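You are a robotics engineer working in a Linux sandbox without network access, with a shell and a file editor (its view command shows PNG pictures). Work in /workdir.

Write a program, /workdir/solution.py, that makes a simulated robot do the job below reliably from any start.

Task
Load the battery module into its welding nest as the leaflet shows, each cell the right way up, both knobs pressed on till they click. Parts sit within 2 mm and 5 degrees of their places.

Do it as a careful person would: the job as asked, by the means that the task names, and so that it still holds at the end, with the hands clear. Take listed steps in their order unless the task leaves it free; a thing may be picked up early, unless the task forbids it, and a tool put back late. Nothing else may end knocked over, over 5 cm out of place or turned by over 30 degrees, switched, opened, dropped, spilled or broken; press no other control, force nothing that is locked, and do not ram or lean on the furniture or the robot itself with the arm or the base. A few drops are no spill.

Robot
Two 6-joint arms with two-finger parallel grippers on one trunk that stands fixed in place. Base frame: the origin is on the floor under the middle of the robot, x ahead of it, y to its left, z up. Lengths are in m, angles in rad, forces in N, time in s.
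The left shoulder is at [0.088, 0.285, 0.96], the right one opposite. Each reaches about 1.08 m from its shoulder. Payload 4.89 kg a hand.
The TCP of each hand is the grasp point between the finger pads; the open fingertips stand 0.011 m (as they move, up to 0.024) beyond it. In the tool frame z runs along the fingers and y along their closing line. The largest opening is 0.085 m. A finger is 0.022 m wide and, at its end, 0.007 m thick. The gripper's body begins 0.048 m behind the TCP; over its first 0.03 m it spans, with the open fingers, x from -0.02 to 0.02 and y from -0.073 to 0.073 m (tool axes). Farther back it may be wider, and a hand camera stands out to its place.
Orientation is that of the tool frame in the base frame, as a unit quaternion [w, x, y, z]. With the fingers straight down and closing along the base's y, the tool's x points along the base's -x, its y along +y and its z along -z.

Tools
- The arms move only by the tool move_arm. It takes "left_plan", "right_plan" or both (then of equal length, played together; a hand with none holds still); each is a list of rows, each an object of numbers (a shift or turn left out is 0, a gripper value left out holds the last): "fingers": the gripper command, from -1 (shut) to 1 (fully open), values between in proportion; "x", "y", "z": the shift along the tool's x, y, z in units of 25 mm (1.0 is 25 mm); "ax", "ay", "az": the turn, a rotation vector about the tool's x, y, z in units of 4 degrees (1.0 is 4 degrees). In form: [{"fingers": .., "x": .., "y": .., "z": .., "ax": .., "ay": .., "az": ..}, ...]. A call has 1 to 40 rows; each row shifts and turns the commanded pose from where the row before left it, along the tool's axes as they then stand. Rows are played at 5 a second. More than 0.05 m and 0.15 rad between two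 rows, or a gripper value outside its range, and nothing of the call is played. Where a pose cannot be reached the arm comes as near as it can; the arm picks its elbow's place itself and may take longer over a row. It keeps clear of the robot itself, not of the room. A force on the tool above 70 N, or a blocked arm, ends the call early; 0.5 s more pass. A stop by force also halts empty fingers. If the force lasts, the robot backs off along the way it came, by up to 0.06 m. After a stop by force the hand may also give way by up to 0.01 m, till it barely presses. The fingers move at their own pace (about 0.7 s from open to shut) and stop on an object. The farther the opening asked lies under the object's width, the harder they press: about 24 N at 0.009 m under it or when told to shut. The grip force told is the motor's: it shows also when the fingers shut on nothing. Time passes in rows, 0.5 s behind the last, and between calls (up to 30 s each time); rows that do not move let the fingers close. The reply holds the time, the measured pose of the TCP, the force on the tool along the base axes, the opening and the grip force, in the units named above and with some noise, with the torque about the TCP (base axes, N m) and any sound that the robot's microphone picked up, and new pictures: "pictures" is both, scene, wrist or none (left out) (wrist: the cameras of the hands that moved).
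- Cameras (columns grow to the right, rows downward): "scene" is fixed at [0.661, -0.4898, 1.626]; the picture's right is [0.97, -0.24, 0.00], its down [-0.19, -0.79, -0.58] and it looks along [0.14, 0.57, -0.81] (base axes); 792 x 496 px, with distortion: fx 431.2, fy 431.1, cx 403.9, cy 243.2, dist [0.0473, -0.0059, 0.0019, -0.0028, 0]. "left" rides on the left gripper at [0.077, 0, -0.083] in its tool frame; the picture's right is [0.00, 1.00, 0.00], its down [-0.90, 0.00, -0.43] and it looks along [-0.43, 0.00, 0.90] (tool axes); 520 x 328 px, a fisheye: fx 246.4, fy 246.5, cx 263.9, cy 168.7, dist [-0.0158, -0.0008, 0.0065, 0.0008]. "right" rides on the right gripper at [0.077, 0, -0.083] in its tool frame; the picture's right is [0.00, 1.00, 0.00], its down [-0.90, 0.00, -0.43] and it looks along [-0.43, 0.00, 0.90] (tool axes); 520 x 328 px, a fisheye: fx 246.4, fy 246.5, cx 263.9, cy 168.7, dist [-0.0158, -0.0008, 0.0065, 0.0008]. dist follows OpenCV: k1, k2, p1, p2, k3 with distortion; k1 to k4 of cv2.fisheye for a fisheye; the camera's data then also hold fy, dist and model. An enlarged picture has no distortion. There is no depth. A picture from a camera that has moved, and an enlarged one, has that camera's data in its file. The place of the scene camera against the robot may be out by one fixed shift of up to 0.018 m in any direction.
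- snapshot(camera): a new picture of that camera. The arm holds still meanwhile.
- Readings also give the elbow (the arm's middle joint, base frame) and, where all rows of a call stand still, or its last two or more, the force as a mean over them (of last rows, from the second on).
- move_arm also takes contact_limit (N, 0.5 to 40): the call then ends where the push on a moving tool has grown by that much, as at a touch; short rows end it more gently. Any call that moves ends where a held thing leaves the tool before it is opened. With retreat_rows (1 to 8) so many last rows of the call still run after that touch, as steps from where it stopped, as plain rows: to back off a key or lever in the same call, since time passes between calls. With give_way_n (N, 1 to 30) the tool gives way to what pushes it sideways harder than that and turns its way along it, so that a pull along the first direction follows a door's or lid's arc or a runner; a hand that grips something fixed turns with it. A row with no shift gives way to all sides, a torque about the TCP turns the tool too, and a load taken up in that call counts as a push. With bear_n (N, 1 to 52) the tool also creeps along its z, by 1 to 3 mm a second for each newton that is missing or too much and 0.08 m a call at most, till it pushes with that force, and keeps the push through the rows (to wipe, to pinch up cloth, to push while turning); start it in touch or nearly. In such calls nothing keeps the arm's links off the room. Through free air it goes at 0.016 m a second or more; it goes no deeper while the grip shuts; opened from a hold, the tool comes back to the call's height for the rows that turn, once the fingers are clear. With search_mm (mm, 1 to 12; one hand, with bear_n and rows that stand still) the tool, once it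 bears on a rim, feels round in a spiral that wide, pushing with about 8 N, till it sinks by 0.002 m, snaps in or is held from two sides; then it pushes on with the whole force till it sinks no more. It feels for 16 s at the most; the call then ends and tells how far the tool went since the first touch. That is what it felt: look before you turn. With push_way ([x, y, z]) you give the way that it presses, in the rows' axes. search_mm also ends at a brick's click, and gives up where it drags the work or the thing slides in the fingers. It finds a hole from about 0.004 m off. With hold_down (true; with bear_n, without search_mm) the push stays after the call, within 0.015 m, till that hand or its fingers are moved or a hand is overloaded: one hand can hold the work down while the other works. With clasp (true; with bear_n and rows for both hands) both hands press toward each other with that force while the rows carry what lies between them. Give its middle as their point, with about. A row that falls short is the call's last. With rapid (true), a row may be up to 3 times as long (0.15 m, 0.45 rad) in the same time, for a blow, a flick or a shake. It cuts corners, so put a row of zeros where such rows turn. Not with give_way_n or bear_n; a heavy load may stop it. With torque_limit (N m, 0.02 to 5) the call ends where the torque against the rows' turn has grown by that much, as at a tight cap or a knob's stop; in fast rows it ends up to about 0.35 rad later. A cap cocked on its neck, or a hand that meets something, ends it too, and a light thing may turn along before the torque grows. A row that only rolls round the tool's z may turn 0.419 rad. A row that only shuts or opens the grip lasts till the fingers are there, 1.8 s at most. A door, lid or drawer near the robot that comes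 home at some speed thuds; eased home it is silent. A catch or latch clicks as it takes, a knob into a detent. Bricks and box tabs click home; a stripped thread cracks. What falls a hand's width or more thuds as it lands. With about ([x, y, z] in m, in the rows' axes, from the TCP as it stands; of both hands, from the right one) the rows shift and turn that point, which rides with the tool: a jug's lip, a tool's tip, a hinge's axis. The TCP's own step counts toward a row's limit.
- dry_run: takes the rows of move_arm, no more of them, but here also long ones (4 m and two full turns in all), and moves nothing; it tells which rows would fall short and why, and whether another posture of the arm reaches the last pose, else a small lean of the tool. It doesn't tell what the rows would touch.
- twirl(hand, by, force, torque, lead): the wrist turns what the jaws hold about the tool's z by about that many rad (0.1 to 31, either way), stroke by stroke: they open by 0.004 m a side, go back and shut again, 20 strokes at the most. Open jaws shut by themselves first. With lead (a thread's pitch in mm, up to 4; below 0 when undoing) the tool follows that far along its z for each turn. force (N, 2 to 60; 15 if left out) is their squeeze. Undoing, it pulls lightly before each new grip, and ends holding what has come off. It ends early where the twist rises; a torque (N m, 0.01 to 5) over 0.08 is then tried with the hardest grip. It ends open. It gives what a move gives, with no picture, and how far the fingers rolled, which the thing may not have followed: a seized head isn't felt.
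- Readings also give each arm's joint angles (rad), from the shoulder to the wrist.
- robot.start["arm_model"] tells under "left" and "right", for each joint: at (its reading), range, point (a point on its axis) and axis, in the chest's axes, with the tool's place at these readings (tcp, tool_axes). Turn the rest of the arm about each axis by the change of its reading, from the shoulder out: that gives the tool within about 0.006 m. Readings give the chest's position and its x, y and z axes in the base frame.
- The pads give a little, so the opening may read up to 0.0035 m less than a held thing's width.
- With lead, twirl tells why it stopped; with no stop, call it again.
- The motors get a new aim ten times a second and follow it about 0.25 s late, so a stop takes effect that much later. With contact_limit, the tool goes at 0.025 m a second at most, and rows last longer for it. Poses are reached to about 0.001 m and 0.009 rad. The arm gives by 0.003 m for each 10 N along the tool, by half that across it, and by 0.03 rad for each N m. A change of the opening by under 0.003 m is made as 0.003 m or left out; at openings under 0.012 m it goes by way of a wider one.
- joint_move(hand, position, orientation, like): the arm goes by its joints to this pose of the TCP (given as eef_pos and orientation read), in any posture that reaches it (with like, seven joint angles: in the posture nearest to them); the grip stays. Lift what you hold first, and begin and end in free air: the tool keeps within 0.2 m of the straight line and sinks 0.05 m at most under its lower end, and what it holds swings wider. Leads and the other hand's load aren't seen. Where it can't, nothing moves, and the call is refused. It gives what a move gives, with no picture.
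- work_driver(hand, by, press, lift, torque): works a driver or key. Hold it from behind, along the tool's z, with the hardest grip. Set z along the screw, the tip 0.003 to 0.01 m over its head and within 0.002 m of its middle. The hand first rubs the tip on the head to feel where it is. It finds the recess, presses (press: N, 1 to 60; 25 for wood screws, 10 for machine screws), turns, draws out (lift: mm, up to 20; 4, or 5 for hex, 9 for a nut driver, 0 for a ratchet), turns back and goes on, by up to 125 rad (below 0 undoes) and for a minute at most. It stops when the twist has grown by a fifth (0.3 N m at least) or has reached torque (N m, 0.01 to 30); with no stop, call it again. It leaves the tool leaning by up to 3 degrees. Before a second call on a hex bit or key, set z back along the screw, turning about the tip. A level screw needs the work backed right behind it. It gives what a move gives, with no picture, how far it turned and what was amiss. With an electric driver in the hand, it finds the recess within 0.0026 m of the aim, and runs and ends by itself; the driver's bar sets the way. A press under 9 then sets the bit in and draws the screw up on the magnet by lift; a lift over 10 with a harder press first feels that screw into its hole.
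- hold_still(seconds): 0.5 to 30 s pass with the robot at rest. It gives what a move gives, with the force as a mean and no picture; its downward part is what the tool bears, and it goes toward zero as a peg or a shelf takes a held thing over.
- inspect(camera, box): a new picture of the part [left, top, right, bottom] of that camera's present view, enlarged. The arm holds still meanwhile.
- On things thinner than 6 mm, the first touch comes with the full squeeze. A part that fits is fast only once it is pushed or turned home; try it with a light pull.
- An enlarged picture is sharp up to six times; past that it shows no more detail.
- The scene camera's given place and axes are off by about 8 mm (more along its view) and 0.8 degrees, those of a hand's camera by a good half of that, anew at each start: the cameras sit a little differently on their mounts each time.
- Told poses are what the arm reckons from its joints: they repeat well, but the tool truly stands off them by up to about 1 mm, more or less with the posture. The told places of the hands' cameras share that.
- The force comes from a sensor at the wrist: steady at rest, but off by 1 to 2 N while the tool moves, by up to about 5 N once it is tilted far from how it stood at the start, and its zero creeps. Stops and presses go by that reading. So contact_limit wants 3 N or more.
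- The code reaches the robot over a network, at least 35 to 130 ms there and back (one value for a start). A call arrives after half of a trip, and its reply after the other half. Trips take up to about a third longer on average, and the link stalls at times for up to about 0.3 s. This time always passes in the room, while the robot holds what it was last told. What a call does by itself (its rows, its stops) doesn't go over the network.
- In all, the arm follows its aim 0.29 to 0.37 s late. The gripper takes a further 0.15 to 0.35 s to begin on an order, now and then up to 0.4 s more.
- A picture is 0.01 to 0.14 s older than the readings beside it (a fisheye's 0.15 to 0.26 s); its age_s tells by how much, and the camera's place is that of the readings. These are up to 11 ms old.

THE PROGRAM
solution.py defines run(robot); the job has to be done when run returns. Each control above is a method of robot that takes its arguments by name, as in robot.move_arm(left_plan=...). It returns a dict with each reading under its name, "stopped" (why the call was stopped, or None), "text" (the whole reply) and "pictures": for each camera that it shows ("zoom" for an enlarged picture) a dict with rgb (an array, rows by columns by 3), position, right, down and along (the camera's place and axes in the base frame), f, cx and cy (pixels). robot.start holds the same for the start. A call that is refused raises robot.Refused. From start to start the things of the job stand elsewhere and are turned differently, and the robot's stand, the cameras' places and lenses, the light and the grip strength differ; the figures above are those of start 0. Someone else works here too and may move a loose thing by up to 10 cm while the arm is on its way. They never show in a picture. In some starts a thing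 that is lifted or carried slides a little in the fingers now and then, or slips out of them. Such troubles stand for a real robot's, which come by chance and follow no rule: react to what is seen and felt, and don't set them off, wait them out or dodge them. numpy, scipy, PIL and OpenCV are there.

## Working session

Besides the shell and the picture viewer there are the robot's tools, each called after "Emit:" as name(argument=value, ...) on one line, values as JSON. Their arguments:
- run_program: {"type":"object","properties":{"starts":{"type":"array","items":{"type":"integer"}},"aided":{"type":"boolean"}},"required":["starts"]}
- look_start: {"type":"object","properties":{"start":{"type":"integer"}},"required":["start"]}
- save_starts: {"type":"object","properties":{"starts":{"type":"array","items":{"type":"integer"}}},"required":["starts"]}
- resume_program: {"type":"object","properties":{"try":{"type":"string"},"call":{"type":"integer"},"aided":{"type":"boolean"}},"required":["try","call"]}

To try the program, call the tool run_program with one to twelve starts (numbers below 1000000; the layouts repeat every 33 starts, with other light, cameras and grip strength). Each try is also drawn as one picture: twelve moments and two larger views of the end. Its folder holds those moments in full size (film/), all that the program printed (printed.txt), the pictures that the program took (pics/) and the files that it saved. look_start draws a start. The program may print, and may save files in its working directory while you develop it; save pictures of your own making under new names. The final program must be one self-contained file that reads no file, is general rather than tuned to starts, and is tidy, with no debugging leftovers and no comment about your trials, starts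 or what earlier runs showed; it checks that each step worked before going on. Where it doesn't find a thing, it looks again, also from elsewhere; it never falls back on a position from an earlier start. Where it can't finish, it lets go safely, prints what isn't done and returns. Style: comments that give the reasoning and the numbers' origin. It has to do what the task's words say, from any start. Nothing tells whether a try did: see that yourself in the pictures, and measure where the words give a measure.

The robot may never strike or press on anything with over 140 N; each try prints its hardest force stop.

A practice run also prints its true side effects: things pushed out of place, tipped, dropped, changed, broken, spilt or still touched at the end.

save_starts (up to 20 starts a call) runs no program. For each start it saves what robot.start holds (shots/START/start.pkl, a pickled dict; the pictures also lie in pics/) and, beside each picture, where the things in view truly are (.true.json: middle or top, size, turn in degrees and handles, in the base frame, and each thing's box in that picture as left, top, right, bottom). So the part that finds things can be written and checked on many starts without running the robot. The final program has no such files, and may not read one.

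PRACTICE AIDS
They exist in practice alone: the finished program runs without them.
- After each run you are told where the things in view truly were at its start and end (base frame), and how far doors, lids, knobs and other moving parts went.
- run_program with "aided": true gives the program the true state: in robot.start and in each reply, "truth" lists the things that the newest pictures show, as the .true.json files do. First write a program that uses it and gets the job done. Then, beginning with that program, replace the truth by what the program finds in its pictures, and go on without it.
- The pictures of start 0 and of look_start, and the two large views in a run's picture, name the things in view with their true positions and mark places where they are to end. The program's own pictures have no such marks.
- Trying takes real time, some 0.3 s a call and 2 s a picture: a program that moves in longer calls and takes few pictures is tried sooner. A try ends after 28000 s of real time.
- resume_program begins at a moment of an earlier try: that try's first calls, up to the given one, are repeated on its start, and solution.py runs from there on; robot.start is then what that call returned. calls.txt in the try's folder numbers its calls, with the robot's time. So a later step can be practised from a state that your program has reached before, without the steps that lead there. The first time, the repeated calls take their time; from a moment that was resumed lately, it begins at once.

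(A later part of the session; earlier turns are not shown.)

```bash
cd /workdir; wc -l dev/*.py; cat dev/a_geom.py dev/b_shape.py
```

```text
  154 dev/a_geom.py
  157 dev/b_shape.py
   55 dev/base0.py
  209 dev/c_parts.py
  182 dev/d_vision.py
  236 dev/e_finding.py
   25 dev/ex1.py
   18 dev/ex2.py
   35 dev/ex3.py
   22 dev/ex4.py
   11 dev/ex5.py
   51 dev/ex_base.py
  112 dev/f_arm.py
  195 dev/g_plan.py
   12 dev/mont.py
   80 dev/off.py
   13 dev/t1.py
   14 dev/t10.py
   11 dev/t11.py
   16 dev/t12.py
   26 dev/t13.py
   20 dev/t14.py
   18 dev/t15.py
   14 dev/t16.py
   20 dev/t2.py
   64 dev/t3.py
   33 dev/t4.py
   15 dev/t5.py
   36 dev/t6.py
   22 dev/t7.py
   20 dev/t8.py
   21 dev/t9.py
 1917 total
import functools
import itertools

import cv2
import numpy as np
from scipy.spatial.transform import Rotation

MM = 0.001
DEG = np.pi / 180
EX, EY, EZ = np.eye(3)


# ----------------------------------------------------------------------------------------------
# Poses are 4 x 4 matrices.
# ----------------------------------------------------------------------------------------------

def pose(p=(0, 0, 0), rotation=None):
    T = np.eye(4)
    T[:3, 3] = p
    if rotation is not None:
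        T[:3, :3] = rotation
    return T


def turn(vector):
    return Rotation.from_rotvec(np.array(vector, float)).as_matrix()


def turn_vector(rotation):
    return Rotation.from_matrix(rotation).as_rotvec()


def shift(x=0.0, y=0.0, z=0.0):
    return pose((x, y, z))


def spin(axis, angle):
    return pose(rotation=turn(np.asarray(axis) * angle))


def inv(T):
    return pose(-T[:3, :3].T @ T[:3, 3], T[:3, :3].T)


def apply(T, points):
    return np.asarray(points, float) @ T[:3, :3].T + T[:3, 3]


def nudge(T, step):
    """T after a small step (shift, turn) in its own axes."""
    return T @ pose(step[:3], turn(step[3:]))


def offset(A, B):
    """The step that nudges A onto B."""
    D = inv(A) @ B
    return np.r_[D[:3, 3], turn_vector(D[:3, :3])]


def unit(v):
    v = np.asarray(v, float)
    return v / np.maximum(np.linalg.norm(v, axis=-1, keepdims=True), 1e-12)


def wrap(angle):
    return (angle + np.pi) % (2 * np.pi) - np.pi


def yaw_of(T):
    return np.arctan2(T[1, 0], T[0, 0])


def tilt_of(T):
    return np.arccos(np.clip(T[2, 2], -1, 1))


def flat(x, y, z, yaw=0.0):
    return pose((x, y, z), turn(EZ * yaw))


def raised(T, height):
    return shift(z=height) @ T


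def apart(A, B):
    return np.linalg.norm(A[:3, 3] - B[:3, 3])


def pointing_down(heading, pitch=0.0):
    """Tool orientation whose x (the camera's side) has this heading; pitch lifts the camera's side."""
    return spin(EZ, heading) @ spin(EX, np.pi) @ spin(EY, pitch)


class Kinematics:
    """Closed-form model of one arm (three parallel joints between a vertical one and a wrist)."""

    def __init__(self, model, chest):
        points, axes = np.array(model["point"]), np.array(model["axis"])
        self.side = np.sign(axes[0, 2])
        self.foot = np.asarray(chest) + np.r_[points[0, :2], points[1, 2]]
        across = axes[1]
        in_plane = lambda v: np.linalg.norm(v - (v @ across) * across)
        self.upper = in_plane(points[3] - points[1])
        self.fore = in_plane(points[4] - points[3])
        self.wrist = abs((points[6] - points[5]) @ axes[5])
        self.hand = abs((np.array(model["tcp"]) - points[5]) @ axes[6])
        self.aside = (points[5] - points[0]) @ across
        self.limits = np.delete(np.array(model["range"]), 2, axis=0) + [0.1, -0.1]
        self.limits[2, 0] = 0.42   # a nearly straight elbow tracks badly; this costs 2 cm of reach
        self.limits[4] = 0.3, np.pi - 0.3   # stay off the wrist's singular postures

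    def plane(self, q0):
        a = self.side * q0
        return np.array([np.cos(a), np.sin(a), 0]), np.array([-np.sin(a), np.cos(a), 0])

    def links(self, q):
        """Elbow, the wrist's three joints, and the tool's pose."""
        u, v = self.plane(q[0])
        elbow = self.foot + self.upper * (np.sin(q[1]) * u + np.cos(q[1]) * EZ)
        first = elbow + self.fore * (np.sin(q[1] + q[2]) * u + np.cos(q[1] + q[2]) * EZ)
        dip = q[1] + q[2] - q[3]
        e = np.cos(dip) * u - np.sin(dip) * EZ
        second = first + self.aside * v
        third = second + self.wrist * e
        z = -(np.cos(dip) * EZ + np.sin(dip) * u) * np.sin(q[4]) + self.side * np.cos(q[4]) * v
        x = -e * np.cos(q[5]) - self.side * np.sin(q[5]) * np.cross(z, e)
        return elbow, first, second, third, pose(third + self.hand * z, np.c_[x, np.cross(z, x), z])

    def forward(self, q):
        return self.links(q)[-1]

    def joints(self, T, slack=0.0):
        """Elbow-up joint angles for a tool pose, or None where it is out of reach."""
        x, z = T[:3, 0], T[:3, 2]
        w = T[:3, 3] - self.hand * z - self.foot
        r = np.hypot(w[0], w[1])
        if r < 0.25:
            return None
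        q0 = self.side * (np.arctan2(w[1], w[0]) - np.arcsin(self.aside / r))
        u, v = self.plane(q0)
        q4 = np.arccos(np.clip(self.side * z @ v, -1, 1))
        dip = np.arctan2(-z @ u, -z[2])
        e = np.cos(dip) * u - np.sin(dip) * EZ
        a, b = (w - self.wrist * e) @ u, (w - self.wrist * e)[2]
        c = (a * a + b * b - self.upper ** 2 - self.fore ** 2) / (2 * self.upper * self.fore)
        if abs(c) > 1:
            return None
        q2 = np.arccos(c)
        q1 = np.arctan2(a, b) - np.arctan2(self.fore * np.sin(q2), self.upper + self.fore * c)
        q5 = self.side * np.arctan2(np.cross(-e, x) @ z, -e @ x)
        q = np.array([q0, q1, q2, q1 + q2 - dip, q4, q5])
        if np.any(q < self.limits[:, 0] - slack) or np.any(q > self.limits[:, 1] + slack):
            return None
        return q


# ----------------------------------------------------------------------------------------------
# Shapes: solids for clearance and occlusion, edges for finding a thing's pose in a picture.
# ----------------------------------------------------------------------------------------------

# How a thing stands out from a grey background, as weights on white-balanced red, green, blue.
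PLAIN = (0, 0, 0)   # no rule: any change of colour counts
DARK = (-0.33, -0.34, -0.33)
LIGHT = (0.33, 0.34, 0.33)
GREEN = (-0.7, 1.4, -0.7)
WARM = (0.9, 0, -0.9)
RED = (1.0, -0.5, -0.5)
BLUE = (-1.2, 0.4, 0.8)


class Solid:
    """A box or an upright cylinder: half sizes about the origin of its pose."""

    def __init__(self, T, half, round_=False):
        self.T, self.half, self.round = T, np.asarray(half, float), round_
        self.radius = np.linalg.norm(self.half)

    def at(self, T):
        return Solid(T @ self.T, self.half, self.round)

    def grown(self, by):
        return Solid(self.T, self.half + by, self.round)

    def local(self, points):
        return (points - self.T[:3, 3]) @ self.T[:3, :3]

    def distance(self, points):
        p = self.local(points)
        d = np.abs(p) - self.half
        if self.round:
            d = np.c_[np.hypot(p[:, 0], p[:, 1]) - self.half[0], d[:, 2]]
        return np.linalg.norm(np.maximum(d, 0), axis=1) + np.minimum(d.max(axis=1), 0)

    def hides(self, eye, points):
        """Which of the sight lines from the eye to the points pass through this solid."""
        o = self.local(eye)
        d = self.local(points) - o
        d[np.abs(d) < 1e-9] = 1e-9
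        a, b = (-self.half - o) / d, (self.half - o) / d
        enter, leave = np.minimum(a, b).max(axis=1), np.maximum(a, b).min(axis=1)
        if self.round:
            dd = (d[:, :2] ** 2).sum(axis=1)
            middle = -(d[:, :2] @ o[:2]) / dd
            square = middle ** 2 - (o[:2] @ o[:2] - self.half[0] ** 2) / dd
            root = np.sqrt(np.maximum(square, 0))
            enter, leave = np.maximum(enter, middle - root), np.minimum(leave, middle + root)
        return np.maximum(enter, 0) < np.minimum(leave, 1) - 1e-9

    def skin(self, spacing):
        """Points on the surface."""
        grid = [np.linspace(-h, h, max(2, int(np.ceil(2 * h / spacing)) + 1)) for h in self.half]
        if self.round:
            a = np.linspace(0, 2 * np.pi, max(8, int(2 * np.pi * self.half[0] / spacing)), endpoint=False)
            p = [(self.half[0] * np.cos(b), self.half[0] * np.sin(b), z) for b in a for z in grid[2]]
            p += [(0, 0, -self.half[2]), (0, 0, self.half[2])]
        else:
            p = np.array(list(itertools.product(*grid)))
            p = p[(np.abs(p) > self.half - 1e-9).any(axis=1)]
        return apply(self.T, p)


def block(x, y, z):
    """A box from its ranges in mm."""
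    ranges = np.sort(np.array([x, y, z], float)) * MM
    return Solid(pose(ranges.mean(axis=1)), np.diff(ranges)[:, 0] / 2)


def drum(x, y, radius, z):
    """An upright cylinder from its middle, radius and range of height in mm."""
    return Solid(shift(x * MM, y * MM, np.mean(z) * MM), np.array([radius, radius, (z[1] - z[0]) / 2]) * MM, True)


def rectangle(x, y, corner=0.0, spacing=3.0):
    """Points (mm) and outward normals along a rectangle's sides, sparing its corners."""
    points, normals = [], []
    for axis, (along, ends) in enumerate(((y, x), (x, y))):
        n = max(2, round((along[1] - along[0] - 2 * corner) / spacing))
        for s in along[0] + corner + (np.arange(n) + 0.5) / n * (along[1] - along[0] - 2 * corner):
            for end, sign in zip(ends, (-1, 1)):
                points.append((end, s) if axis == 0 else (s, end))
                normals.append((sign, 0) if axis == 0 else (0, sign))
    return np.array(points, float), np.array(normals, float)


def line(a, b, n, normal):
    return np.linspace(a, b, n), np.tile(np.array(normal, float), (n, 1))


def circle(x, y, radius, n=20):
    a = (np.arange(n) + 0.5) * 2 * np.pi / n
    normals = np.c_[np.cos(a), np.sin(a)]
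    return normals * radius + (x, y), normals


class Shape:
    """What is known of one kind of thing. All sizes are given in mm, in the thing's own axes."""

    def __init__(self, name):
        self.name, self.solids, self.rods = name, [], []
        self.edges = np.zeros((0, 16))
        self.turns = [np.eye(4)]   # the turns that change nothing about it
        self.twin = None   # a turn that leaves the outline as it is, though not the faint edges within

    def edge(self, outline, z, colour, face=1, hole=False, paint=False, crease=True, faint=False):
        """An edge between an upright wall and the top (face 1) or bottom (face -1), or a painted line."""
        points, normals = outline
        n = len(points)
        wall = np.c_[normals, np.zeros(n)] * (-1 if hole else 1)
        kind = 3 if faint else 2 if paint else int(crease)
        rows = np.c_[points * MM, np.full(n, z * MM), np.cross(EZ, wall), wall,
                     np.tile(np.r_[EZ * face, colour, kind], (n, 1))]
        self.edges = np.vstack([self.edges, rows])

    def slab(self, outline, z, colour, crease=True):
        self.edge(outline, z[1], colour, crease=crease)
        self.edge(outline, z[0], colour, face=-1, crease=crease)

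    def rod(self, x, y, radius, z, colour):
        """The two flanks of an upright cylinder, which depend on where it is seen from."""
        self.rods.append((np.array([x, y]) * MM, radius * MM, np.array(z) * MM, colour))

    def at(self, T):
        return [solid.at(T) for solid in self.solids]

    def middle(self, T):
        return apply(T, self.solids[0].T[:3, 3])

    def skin(self, T, spacing=8 * MM):
        return np.vstack([solid.skin(spacing) for solid in self.at(T)])

    def seen_from(self, eye):
        """Points, tangents, outward normals and colours of the edges that face the eye."""
        point, tangent, wall, face, colour = (self.edges[:, i:i + 3] for i in range(0, 15, 3))
        kind = self.edges[:, 15]
        view = unit(eye - point)
        a, b = (wall * view).sum(axis=1), (face * view).sum(axis=1)
        outline = np.where(kind == 2, b > 0.1, (a > 0) != (b > 0)) & (kind != 3)
        crease = (kind == 1) & (a > 0.12) & (b > 0.12) | (kind == 3) & (b > 0.12)
        colour = np.where(outline[:, None], colour, 0)
        rows = [np.c_[point, tangent, wall, colour, crease][outline | crease]]
        for middle, radius, z, tint in self.rods:
            d = eye[:2] - middle
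            if np.linalg.norm(d) < 1.3 * radius:
                continue
            heights = np.linspace(z[0], z[1], max(2, round((z[1] - z[0]) / (2.5 * MM))))
            for sign in (-1, 1):
                angle = np.arctan2(d[1], d[0]) + sign * np.arccos(radius / np.linalg.norm(d))
                out = np.array([np.cos(angle), np.sin(angle), 0])
                rows.append([np.r_[middle + radius * out[:2], h, EZ, out, tint, 0] for h in heights])
        rows = np.vstack(rows)
        return rows[:, 0:3], rows[:, 3:6], rows[:, 6:9], rows[:, 9:12], rows[:, 12] > 0
```

```bash
cd /workdir; cat dev/c_parts.py
```

```text
# ----------------------------------------------------------------------------------------------
# The things of the job. Sizes (mm) were measured in calibrated close-up pictures. A part's origin
# is the middle of its underside; x runs along the module toward its right end, as the leaflet
# draws it with the marks in front, and z is up as the part is to be built in.
# ----------------------------------------------------------------------------------------------

TABLE = 0.74   # height of the table top
COLUMNS = (-52, -26, 0, 26, 52)
POCKETS = [(x, y) for x in COLUMNS for y in (13, -13)]
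POSTS = (-80, 80)
OUTLINE = rectangle((-92, 92), (-28, 28), corner=6)   # shared by the four long parts
EITHER_WAY, ANY_WAY = ([spin(EZ, a * DEG) for a in range(0, 360, step)] for step in (180, 15))
NEST_THICKNESS, POST_HEIGHT, CELL_LENGTH, KNOB_HEIGHT = 15 * MM, 107 * MM, 70 * MM, 22.5 * MM


def make_nest():
    s = Shape("nest")   # its origin is on top of the base plate
    s.solids = [block((-110, 110), (-48, 48), (-15, 0))]
    for x in COLUMNS:
        s.edge(rectangle((x - 10, x + 10), (-46, -32), 1, 2.2), 0, PLAIN, paint=True)
    for x in POSTS:
        s.solids.append(drum(x, 0, 5, (0, 106)))
        s.rod(x, 0, 5, (12, 103), PLAIN)
        s.edge(circle(x, 0, 5, 16), 104.5, PLAIN, crease=False)
        for y in (-38, 38):
            s.edge(circle(x * 1.25, y, 4.6, 10), 0.3, PLAIN, paint=True)
    return s


def make_leaflet():
    s = Shape("leaflet")   # an A3 board; its origin is the middle of its lower edge, and z points out of the print
    s.solids = [block((-210, 210), (0, 297), (-3, 0))]
    s.edge(rectangle((20.8, 179.2), (10.8, 80.6), 2, 5), 0, DARK, paint=True)   # the drawing "from above"
    for x in 100 + 0.72 * np.array(COLUMNS):
        s.edge(rectangle((x - 7.4, x + 7.4), (11, 22.7), 1, 2.5), 0, PLAIN, paint=True)
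    s.edge(line((-200, 0), (200, 0), 50, (0, -1)), 0, LIGHT, paint=True)
    return s


def make_tray():
    s = Shape("cell tray")
    s.solids = [block((-128, 128), (-50, 50), (0, 18))]
    s.edge(rectangle((-128, 128), (-50, 50), 5, 5), 18, LIGHT, crease=False)
    for x in (-120, 120):
        s.edge(circle(x, 0, 4.6, 10), 18, PLAIN, paint=True)
    return s


def make_rails():
    s = Shape("rails")
    for y in (-45, 45):
        s.solids.append(block((-150, 150), (y - 6, y + 6), (0, 10)))
        s.edge(rectangle((-150, 150), (y - 6, y + 6), 1, 5), 10, LIGHT, crease=False)
    return s


def make_plate():
    s = Shape("insulating plate")
    s.solids = [block((-92, 92), (-28, 28), (0, 4))]
    s.turns = EITHER_WAY
    s.slab(OUTLINE, (0, 4), GREEN, crease=False)
    for x in POSTS:
        s.edge(circle(x, 0, 5.25, 20), 4, GREEN, hole=True, crease=False)
    return s


def make_lower_frame():
    s = Shape("lower cell frame")
    s.solids = [block((-92, 92), (-28, 28), (0, 19))]
    s.turns = EITHER_WAY
    s.slab(OUTLINE, (0, 20), DARK)
    for x, y in POCKETS:
        s.edge(circle(x, y, 10.75, 14), 18.6, LIGHT, hole=True, paint=True)   # below the pocket's chamfer
    for x in POSTS:
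        s.solids.append(drum(x, 0, 9.5, (0, 58)))
        s.rod(x, 0, 9.5, (36, 56), DARK)
        s.edge(circle(x, 0, 9.5), 58, DARK)
        s.edge(circle(x, 0, 5.45, 14), 58, LIGHT, hole=True, paint=True)
    return s


def make_upper_frame():
    s = Shape("upper cell frame")
    s.solids = [block((-92, 92), (-28, 28), (0, 12))]
    s.slab(OUTLINE, (0, 12), WARM)
    s.edge(rectangle((-66, 66), (-28, 28), 1), 16, WARM, crease=False)
    for x, y in POCKETS:
        s.edge(circle(x, y, 10.8, 16), 12, WARM, hole=True, crease=False)
    for x in POSTS:
        s.edge(circle(x, 0, 5.2, 14), 12, WARM, hole=True)
    # Walls 4 mm high part the top into two wide bays for the bridges and a narrow one at the right end.
    s.solids += [block((-66, 66), (25 * side, 28 * side), (11, 16)) for side in (-1, 1)]
    s.solids += [block((x - 1, x + 1), (-28, 28), (11, 16)) for x in (-65, -13, 39, 65)]
    for x, side in itertools.product((-13, 39), (-1, 1)):
        s.edge(line((x + 0.9 * side, -24), (x + 0.9 * side, 24), 16, (side, 0)), 16, PLAIN, faint=True)
    s.twin = spin(EZ, np.pi)
    return s


def make_mask():
    s = Shape("welding mask")   # a 5 mm plate on ten nozzles
    s.solids = [block((-92, 92), (-28, 28), (15, 20)), block((-59, 59), (-20, 20), (0, 15))]
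    s.turns = EITHER_WAY
    s.slab(rectangle((-92, 92), (-28, 28), 6, 5), (15, 20), PLAIN)
    for x, y in POCKETS:
        s.edge(circle(x, y, 4, 12), 20, LIGHT, hole=True, paint=True)
    for x in POSTS:
        s.edge(circle(x, 0, 5.3, 14), 20, PLAIN, hole=True, paint=True)
    return s


def make_bridge():
    s = Shape("bridge bus bar")
    s.solids = [block((-24, 24), (-24, 24), (0, 1.4)), block((-3.5, 3.5), (-24, 24), (0, 12))]
    s.turns = EITHER_WAY
    s.slab(rectangle((-24.1, 24.1), (-24.1, 24.1), 1, 2), (0, 1.4), PLAIN, crease=False)
    s.edge(rectangle((-3.5, 3.5), (-24, 24), 0.5, 2), 11.8, PLAIN, faint=True)
    s.twin = spin(EZ, np.pi / 2)
    return s


def make_terminal():
    s = Shape("terminal bus bar")
    s.solids = [block((-11, 11), (-24, 24), (0, 1.4)), block((9.8, 11.2), (-14, 14), (0, 13))]
    s.slab(rectangle((-11.2, 11.2), (-24.1, 24.1), 1, 2), (0, 1.4), PLAIN, crease=False)
    s.edge(rectangle((9.9, 11.2), (-14, 14), 0.2, 2), 12.8, PLAIN, faint=True)
    s.twin = spin(EZ, np.pi)
    return s


def make_cell():
    s = Shape("battery cell")   # z points to the red end
    s.solids = [drum(0, 0, 10.5, (0, 69.6))]
    s.turns = ANY_WAY
    s.rod(0, 0, 10.5, (1, 57), BLUE)
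    s.rod(0, 0, 10.5, (61, 69), RED)
    s.edge(circle(0, 0, 10.5, 48), 69.4, RED, crease=False)
    s.edge(circle(0, 0, 4.55, 20), 70, RED, hole=True, paint=True)
    s.edge(circle(0, 0, 10.5, 48), 0.3, BLUE, face=-1, crease=False)
    return s


def make_knob():
    s = Shape("knob")   # its bore opens downward
    s.solids = [drum(0, 0, 11, (0, 20)), drum(0, 0, 8.5, (20, 22.5))]
    s.turns = ANY_WAY
    s.rod(0, 0, 10.9, (1, 19), DARK)
    s.edge(circle(0, 0, 10.9, 48), 0.3, DARK, face=-1, crease=False)
    s.edge(circle(0, 0, 10.9, 48), 19.9, DARK, crease=False)
    return s


NEST, LEAFLET, TRAY, RAILS = make_nest(), make_leaflet(), make_tray(), make_rails()
PLATE, LOWER, UPPER, MASK = make_plate(), make_lower_frame(), make_upper_frame(), make_mask()
BRIDGE, TERMINAL, CELL, KNOB = make_bridge(), make_terminal(), make_cell(), make_knob()


# The gripper, in the tool's axes.

def fingertip(opening):
    """How far the fingertips stand beyond the TCP: they ride on 57 mm links (found by touching the table)."""
    return np.sqrt((57 * MM) ** 2 - (opening / 2 - 5.5 * MM) ** 2) - 32.7 * MM


def strut(a, b, width, thickness):
    """A link from a to b (y, z in mm), this wide along x."""
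    a, b = np.r_[0, a] * MM, np.r_[0, b] * MM
    z = unit(b - a)
    return Solid(pose((a + b) / 2, np.c_[EX, np.cross(z, EX), z]),
                 (width / 2 * MM, thickness / 2 * MM, np.linalg.norm(b - a) / 2 + 6 * MM))


def finger_solids(opening):
    y, tip = opening / 2 / MM, fingertip(opening) / MM
    solids = []
    for side in (-1, 1):
        pad = (side * y, side * (y + 7))
        solids += [block((-11, 11), pad, (tip - 38, tip - 3)), block((-8, 8), pad, (tip - 3, tip)),
                   block((-7.5, 7.5), (side * (y + 7), side * (y + 13)), (tip - 42, tip - 5))]
    return solids


def linkage_solids(opening):
    y, tip = opening / 2 / MM, fingertip(opening) / MM
    solids = []
    for side in (-1, 1):
        solids += [strut((side * (y + 7), tip - 48), (side * (y + 25), tip - 53), 28, 20),
                   strut((side * (y + 7), tip - 48), (side * 13, -81), 39, 13),
                   strut((side * (y + 25), tip - 53), (side * (58 + y / 6), -82), 28, 16)]
    return solids


PALM = [block((-20, 20), (-42, 42), (-90, -48))]
HOUSINGS = [drum(0, 0, 43, (-200, -86)), block((-56, -25), (-20, 20), (-132, -88)),   # base, and the box on its back
            block((58, 104), (-18, 18), (-118, -76)), block((30, 90), (-12, 12), (-150, -100))]   # camera, bracket
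PADS_AXES = pose(rotation=np.c_[EZ, EX, EY])


def make_pads(opening):
    """Edges of the two pads, in axes whose z is the closing line: far side, tip, and the rubber's front seam."""
    s = Shape("pads")
    y, tip = opening / 2 / MM, fingertip(opening) / MM
    for side in (-1, 1):
        s.edge(line((tip - 35, -11), (tip - 7, -11), 24, (0, -1)), side * y, DARK, face=-side, crease=False)
        s.edge(line((tip, -5), (tip, 4), 16, (1, 0)), side * y, DARK, face=-side, crease=False)
        s.edge(line((tip - 35, 11), (tip - 7, 11), 24, (0, 1)), side * (y + 1.5), DARK, face=-side, paint=True)
    return s
```

```bash
cd /workdir; cat dev/d_vision.py
```

```text
# ----------------------------------------------------------------------------------------------
# Pictures, and fitting a shape's edges to them.
# ----------------------------------------------------------------------------------------------

def ramp(value, low, high):
    return np.clip((value - low) / (high - low), 0, 1)


class Picture:
    """An enlarged picture (it has no distortion), white-balanced so that the table reads about 1."""

    def __init__(self, data, tool, mount, screens=(), white=None):
        self.tool, self.mount, self.screens = tool, mount, list(screens)
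        self.focal, self.centre = float(data["f"]), np.array([data["cx"], data["cy"]], float)
        rgb = np.asarray(data["rgb"], np.float32)
        self.size = np.array(rgb.shape[1::-1])
        if white is None:
            # The table is the largest pale area in a wide view; its median colour serves as white.
            some = rgb[::4, ::4].reshape(-1, 3)
            pale = some[some.min(axis=1) > 0.62 * some.max(axis=1)]
            pale = pale if len(pale) > 200 else some
            bright = pale.sum(axis=1)
            white = np.median(pale[bright > 0.62 * np.percentile(bright, 92)], axis=0)
        self.white = white
        self.image = cv2.GaussianBlur(rgb / np.maximum(white, 1), (0, 0), 0.9)

    @property
    def T(self):
        return self.tool @ self.mount

    @property
    def eye(self):
        return self.T[:3, 3]

    def project(self, X):
        """Pixels of points given in the camera's axes."""
        return X[..., :2] / np.maximum(X[..., 2:], 1e-3) * self.focal + self.centre

    def pixels(self, points):
        return self.project(apply(inv(self.T), points))

    def sample(self, pixels):
        grid = np.asarray(pixels, np.float32)
        return cv2.remap(self.image, grid[..., 0], grid[..., 1], cv2.INTER_LINEAR, borderMode=cv2.BORDER_REPLICATE)

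    def colours(self, points):
        return self.sample(self.pixels(points)[None])[0]

    def visible(self, points, solids=()):
        u = self.pixels(points)
        seen = (u > 3).all(axis=1) & (u < self.size - 4).all(axis=1)
        if seen.any():
            eye, middle = self.eye, points.mean(axis=0)
            solids = self.screens + list(solids)
            spread = np.linalg.norm(points - middle, axis=1).max()
            centres = np.reshape([solid.T[:3, 3] for solid in solids], (-1, 3))
            for solid, aside in zip(solids, np.linalg.norm(np.cross(centres - eye, unit(middle - eye)), axis=1)):
                if aside < solid.radius + spread:
                    seen &= ~solid.hides(eye, points)
        return seen

    def free(self, solids, level):
        """Mask of the pixels that see down to this height past the hand and the given solids."""
        mask = np.ones(self.image.shape[:2], np.uint8)
        for solid in self.screens + list(solids):
            points = solid.skin(0.01)
            X = apply(inv(self.T), points[points[:, 2] > level - 2 * MM])
            X = X[X[:, 2] > 0.01]
            if len(X) > 2:
                cv2.fillConvexPoly(mask, cv2.convexHull(self.project(X).astype(np.int32)), 0)
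        return mask.astype(np.float32)


class Matches:
    """For each visible edge point of a shape, the nearest fitting edge in one picture."""

    def __init__(self, picture, shape, T, reach, screens=(), creases=True):
        self.picture = picture
        point, tangent, outward, colour, crease = shape.seen_from(apply(inv(T), picture.eye))
        own = [solid.grown(-0.45 * MM) for solid in shape.at(T)]
        keep = picture.visible(apply(T, point), own + list(screens)) & (creases | ~crease)
        self.point, tangent, outward, colour = point[keep], tangent[keep], outward[keep], colour[keep]
        self.crease, self.count, self.share = crease[keep], int(keep.sum()), keep.mean()
        if not self.count:
            return
        C = inv(picture.T) @ T
        X = apply(C, self.point)
        u = picture.project(X)
        along = unit(picture.project(apply(C, self.point + 1e-4 * tangent)) - u)
        self.normal = np.c_[along[:, 1], -along[:, 0]]
        out = picture.project(apply(C, self.point + 1e-4 * outward)) - u
        self.normal *= np.where((self.normal * out).sum(axis=1) < 0, -1, 1)[:, None]
        self.pixel = X[:, 2] / picture.focal

        span = np.maximum(reach / self.pixel, 2.0)
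        steps = np.arange(-np.ceil(span.max()) - 2, np.ceil(span.max()) + 3)
        line = u[:, None] + steps[None, :, None] * self.normal[:, None]
        profile = sum(picture.sample(line + side * along[:, None]) for side in (-1.5, 0, 1.5)) / 3
        change, steps = profile[:, :-2] - profile[:, 2:], steps[1:-1]
        strength = np.where(colour.any(axis=1)[:, None], (change * colour[:, None]).sum(axis=2),
                            np.linalg.norm(change, axis=2) * 0.58)
        # A change is judged against the brightness there, so that edges on black parts count too.
        floor = 0.008 + 0.028 * profile[:, 1:-1].mean(axis=2)
        peak = np.zeros(strength.shape, bool)
        peak[:, 1:-1] = (strength[:, 1:-1] >= strength[:, :-2]) & (strength[:, 1:-1] > strength[:, 2:])
        peak &= (strength > floor) & (np.abs(steps) <= span[:, None])
        merit = np.where(peak, strength * np.exp(-(steps / span[:, None]) ** 2), 0)
        i, best = np.arange(self.count), np.clip(merit.argmax(axis=1), 1, len(steps) - 2)
        a, b, c = strength[i, best - 1], strength[i, best], strength[i, best + 1]
        where = steps[best] + np.clip(0.5 * (a - c) / np.minimum(a - 2 * b + c, -1e-9), -1, 1)
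        self.found = merit.max(axis=1) > 0
        self.quality = self.found * np.clip(b / (3 * floor[i, best]), 0, 1)
        self.target = u + where[:, None] * self.normal

    def miss(self, T):
        """How far each edge lies from its match, as a length at the thing's distance."""
        u = self.picture.project(apply(inv(self.picture.T) @ T, self.point))
        return ((u - self.target) * self.normal).sum(axis=1) * self.pixel

    def slopes(self, T):
        """Change of the misses with a nudge of the thing, and with a nudge of the camera."""
        C, picture = inv(self.picture.T) @ T, self.picture
        X = apply(C, self.point)
        u = picture.project(X)
        g = np.stack([((picture.project(X + 1e-5 * e) - u) * self.normal).sum(axis=1) for e in np.eye(3)], axis=1)
        g *= self.pixel[:, None] / 1e-5
        own = g @ C[:3, :3]
        return np.c_[own, np.cross(self.point, own)], -np.c_[g, np.cross(X, g)]

    def weights(self, miss, reach):
        # Neighbouring points err alike, so each counts as if it were good to 0.5 mm or a pixel.
        return self.quality / (1 + (miss / (0.3 * reach)) ** 2) ** 2 / (0.5 * MM + self.pixel) ** 2


def doubt(place, height, tilt, yaw):
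    """How far a pose may be off (mm, mm, degrees, degrees), in the order of a nudge."""
    return np.r_[np.array([place, place, height]) * MM, np.array([tilt, tilt, yaw]) * DEG]


class Fit:
    """The pose that lays a shape's edges on those in the pictures, sought from a guess."""

    REACHES = np.array([12, 8, 5.5, 4, 2.8, 2, 1.4, 1, 0.7, 0.7]) * MM

    def __init__(self, shape, guess, pictures, spread, reach=4 * MM, screens=(), start=None):
        self.shape, self.T = shape, guess if start is None else start
        self.score, self.count, self.merit, self.error = 0.0, 0, 0.0, np.full(6, np.inf)
        prior = np.diag(1 / spread ** 2)
        for r in self.REACHES[self.REACHES <= reach * 1.01]:
            sets = [Matches(p, shape, self.T, r, screens, r < 3 * MM) for p in pictures]
            sets = [m for m in sets if m.count]
            if not sets:
                return
            for _ in range(3):
                H, g = prior.copy(), prior @ offset(guess, self.T)
                for m in sets:
                    miss, J = m.miss(self.T), m.slopes(self.T)[0]
                    w = m.weights(miss, r)
                    H += J.T @ (J * w[:, None])
                    g += J.T @ (w * miss)
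                self.T = nudge(self.T, -np.linalg.solve(H, g))
        # The score is the share of the visible outline that has a matching edge right on it.
        hits = np.concatenate([(m.found & (np.abs(m.miss(self.T)) < 0.3 * MM + 0.5 * m.pixel))[~m.crease] for m in sets])
        self.sets, self.count = sets, len(hits)
        self.score = hits.mean() if self.count else 0.0
        self.merit = self.score * np.sqrt(max(m.share for m in sets))   # a thing that is mostly hidden proves less
        self.error = np.sqrt(np.diag(np.linalg.inv(H)))


def search(shape, guess, pictures, spread, reach, screens=(), tries=12):
    """The best fit from the guess and, unless that is convincing, from starts scattered about it."""
    middle = pose(shape.solids[0].T[:3, 3])
    steps = np.random.default_rng(0).uniform(-1.4, 1.4, (tries, 6)) * spread
    best = Fit(shape, guess, pictures, spread, reach, screens)
    for step in steps:
        if best.score > 0.8 or not best.count:
            break
        fit = Fit(shape, guess, pictures, spread, reach, screens, nudge(guess @ middle, step) @ inv(middle))
        best = max(best, fit, key=lambda f: f.merit)
    return best
```

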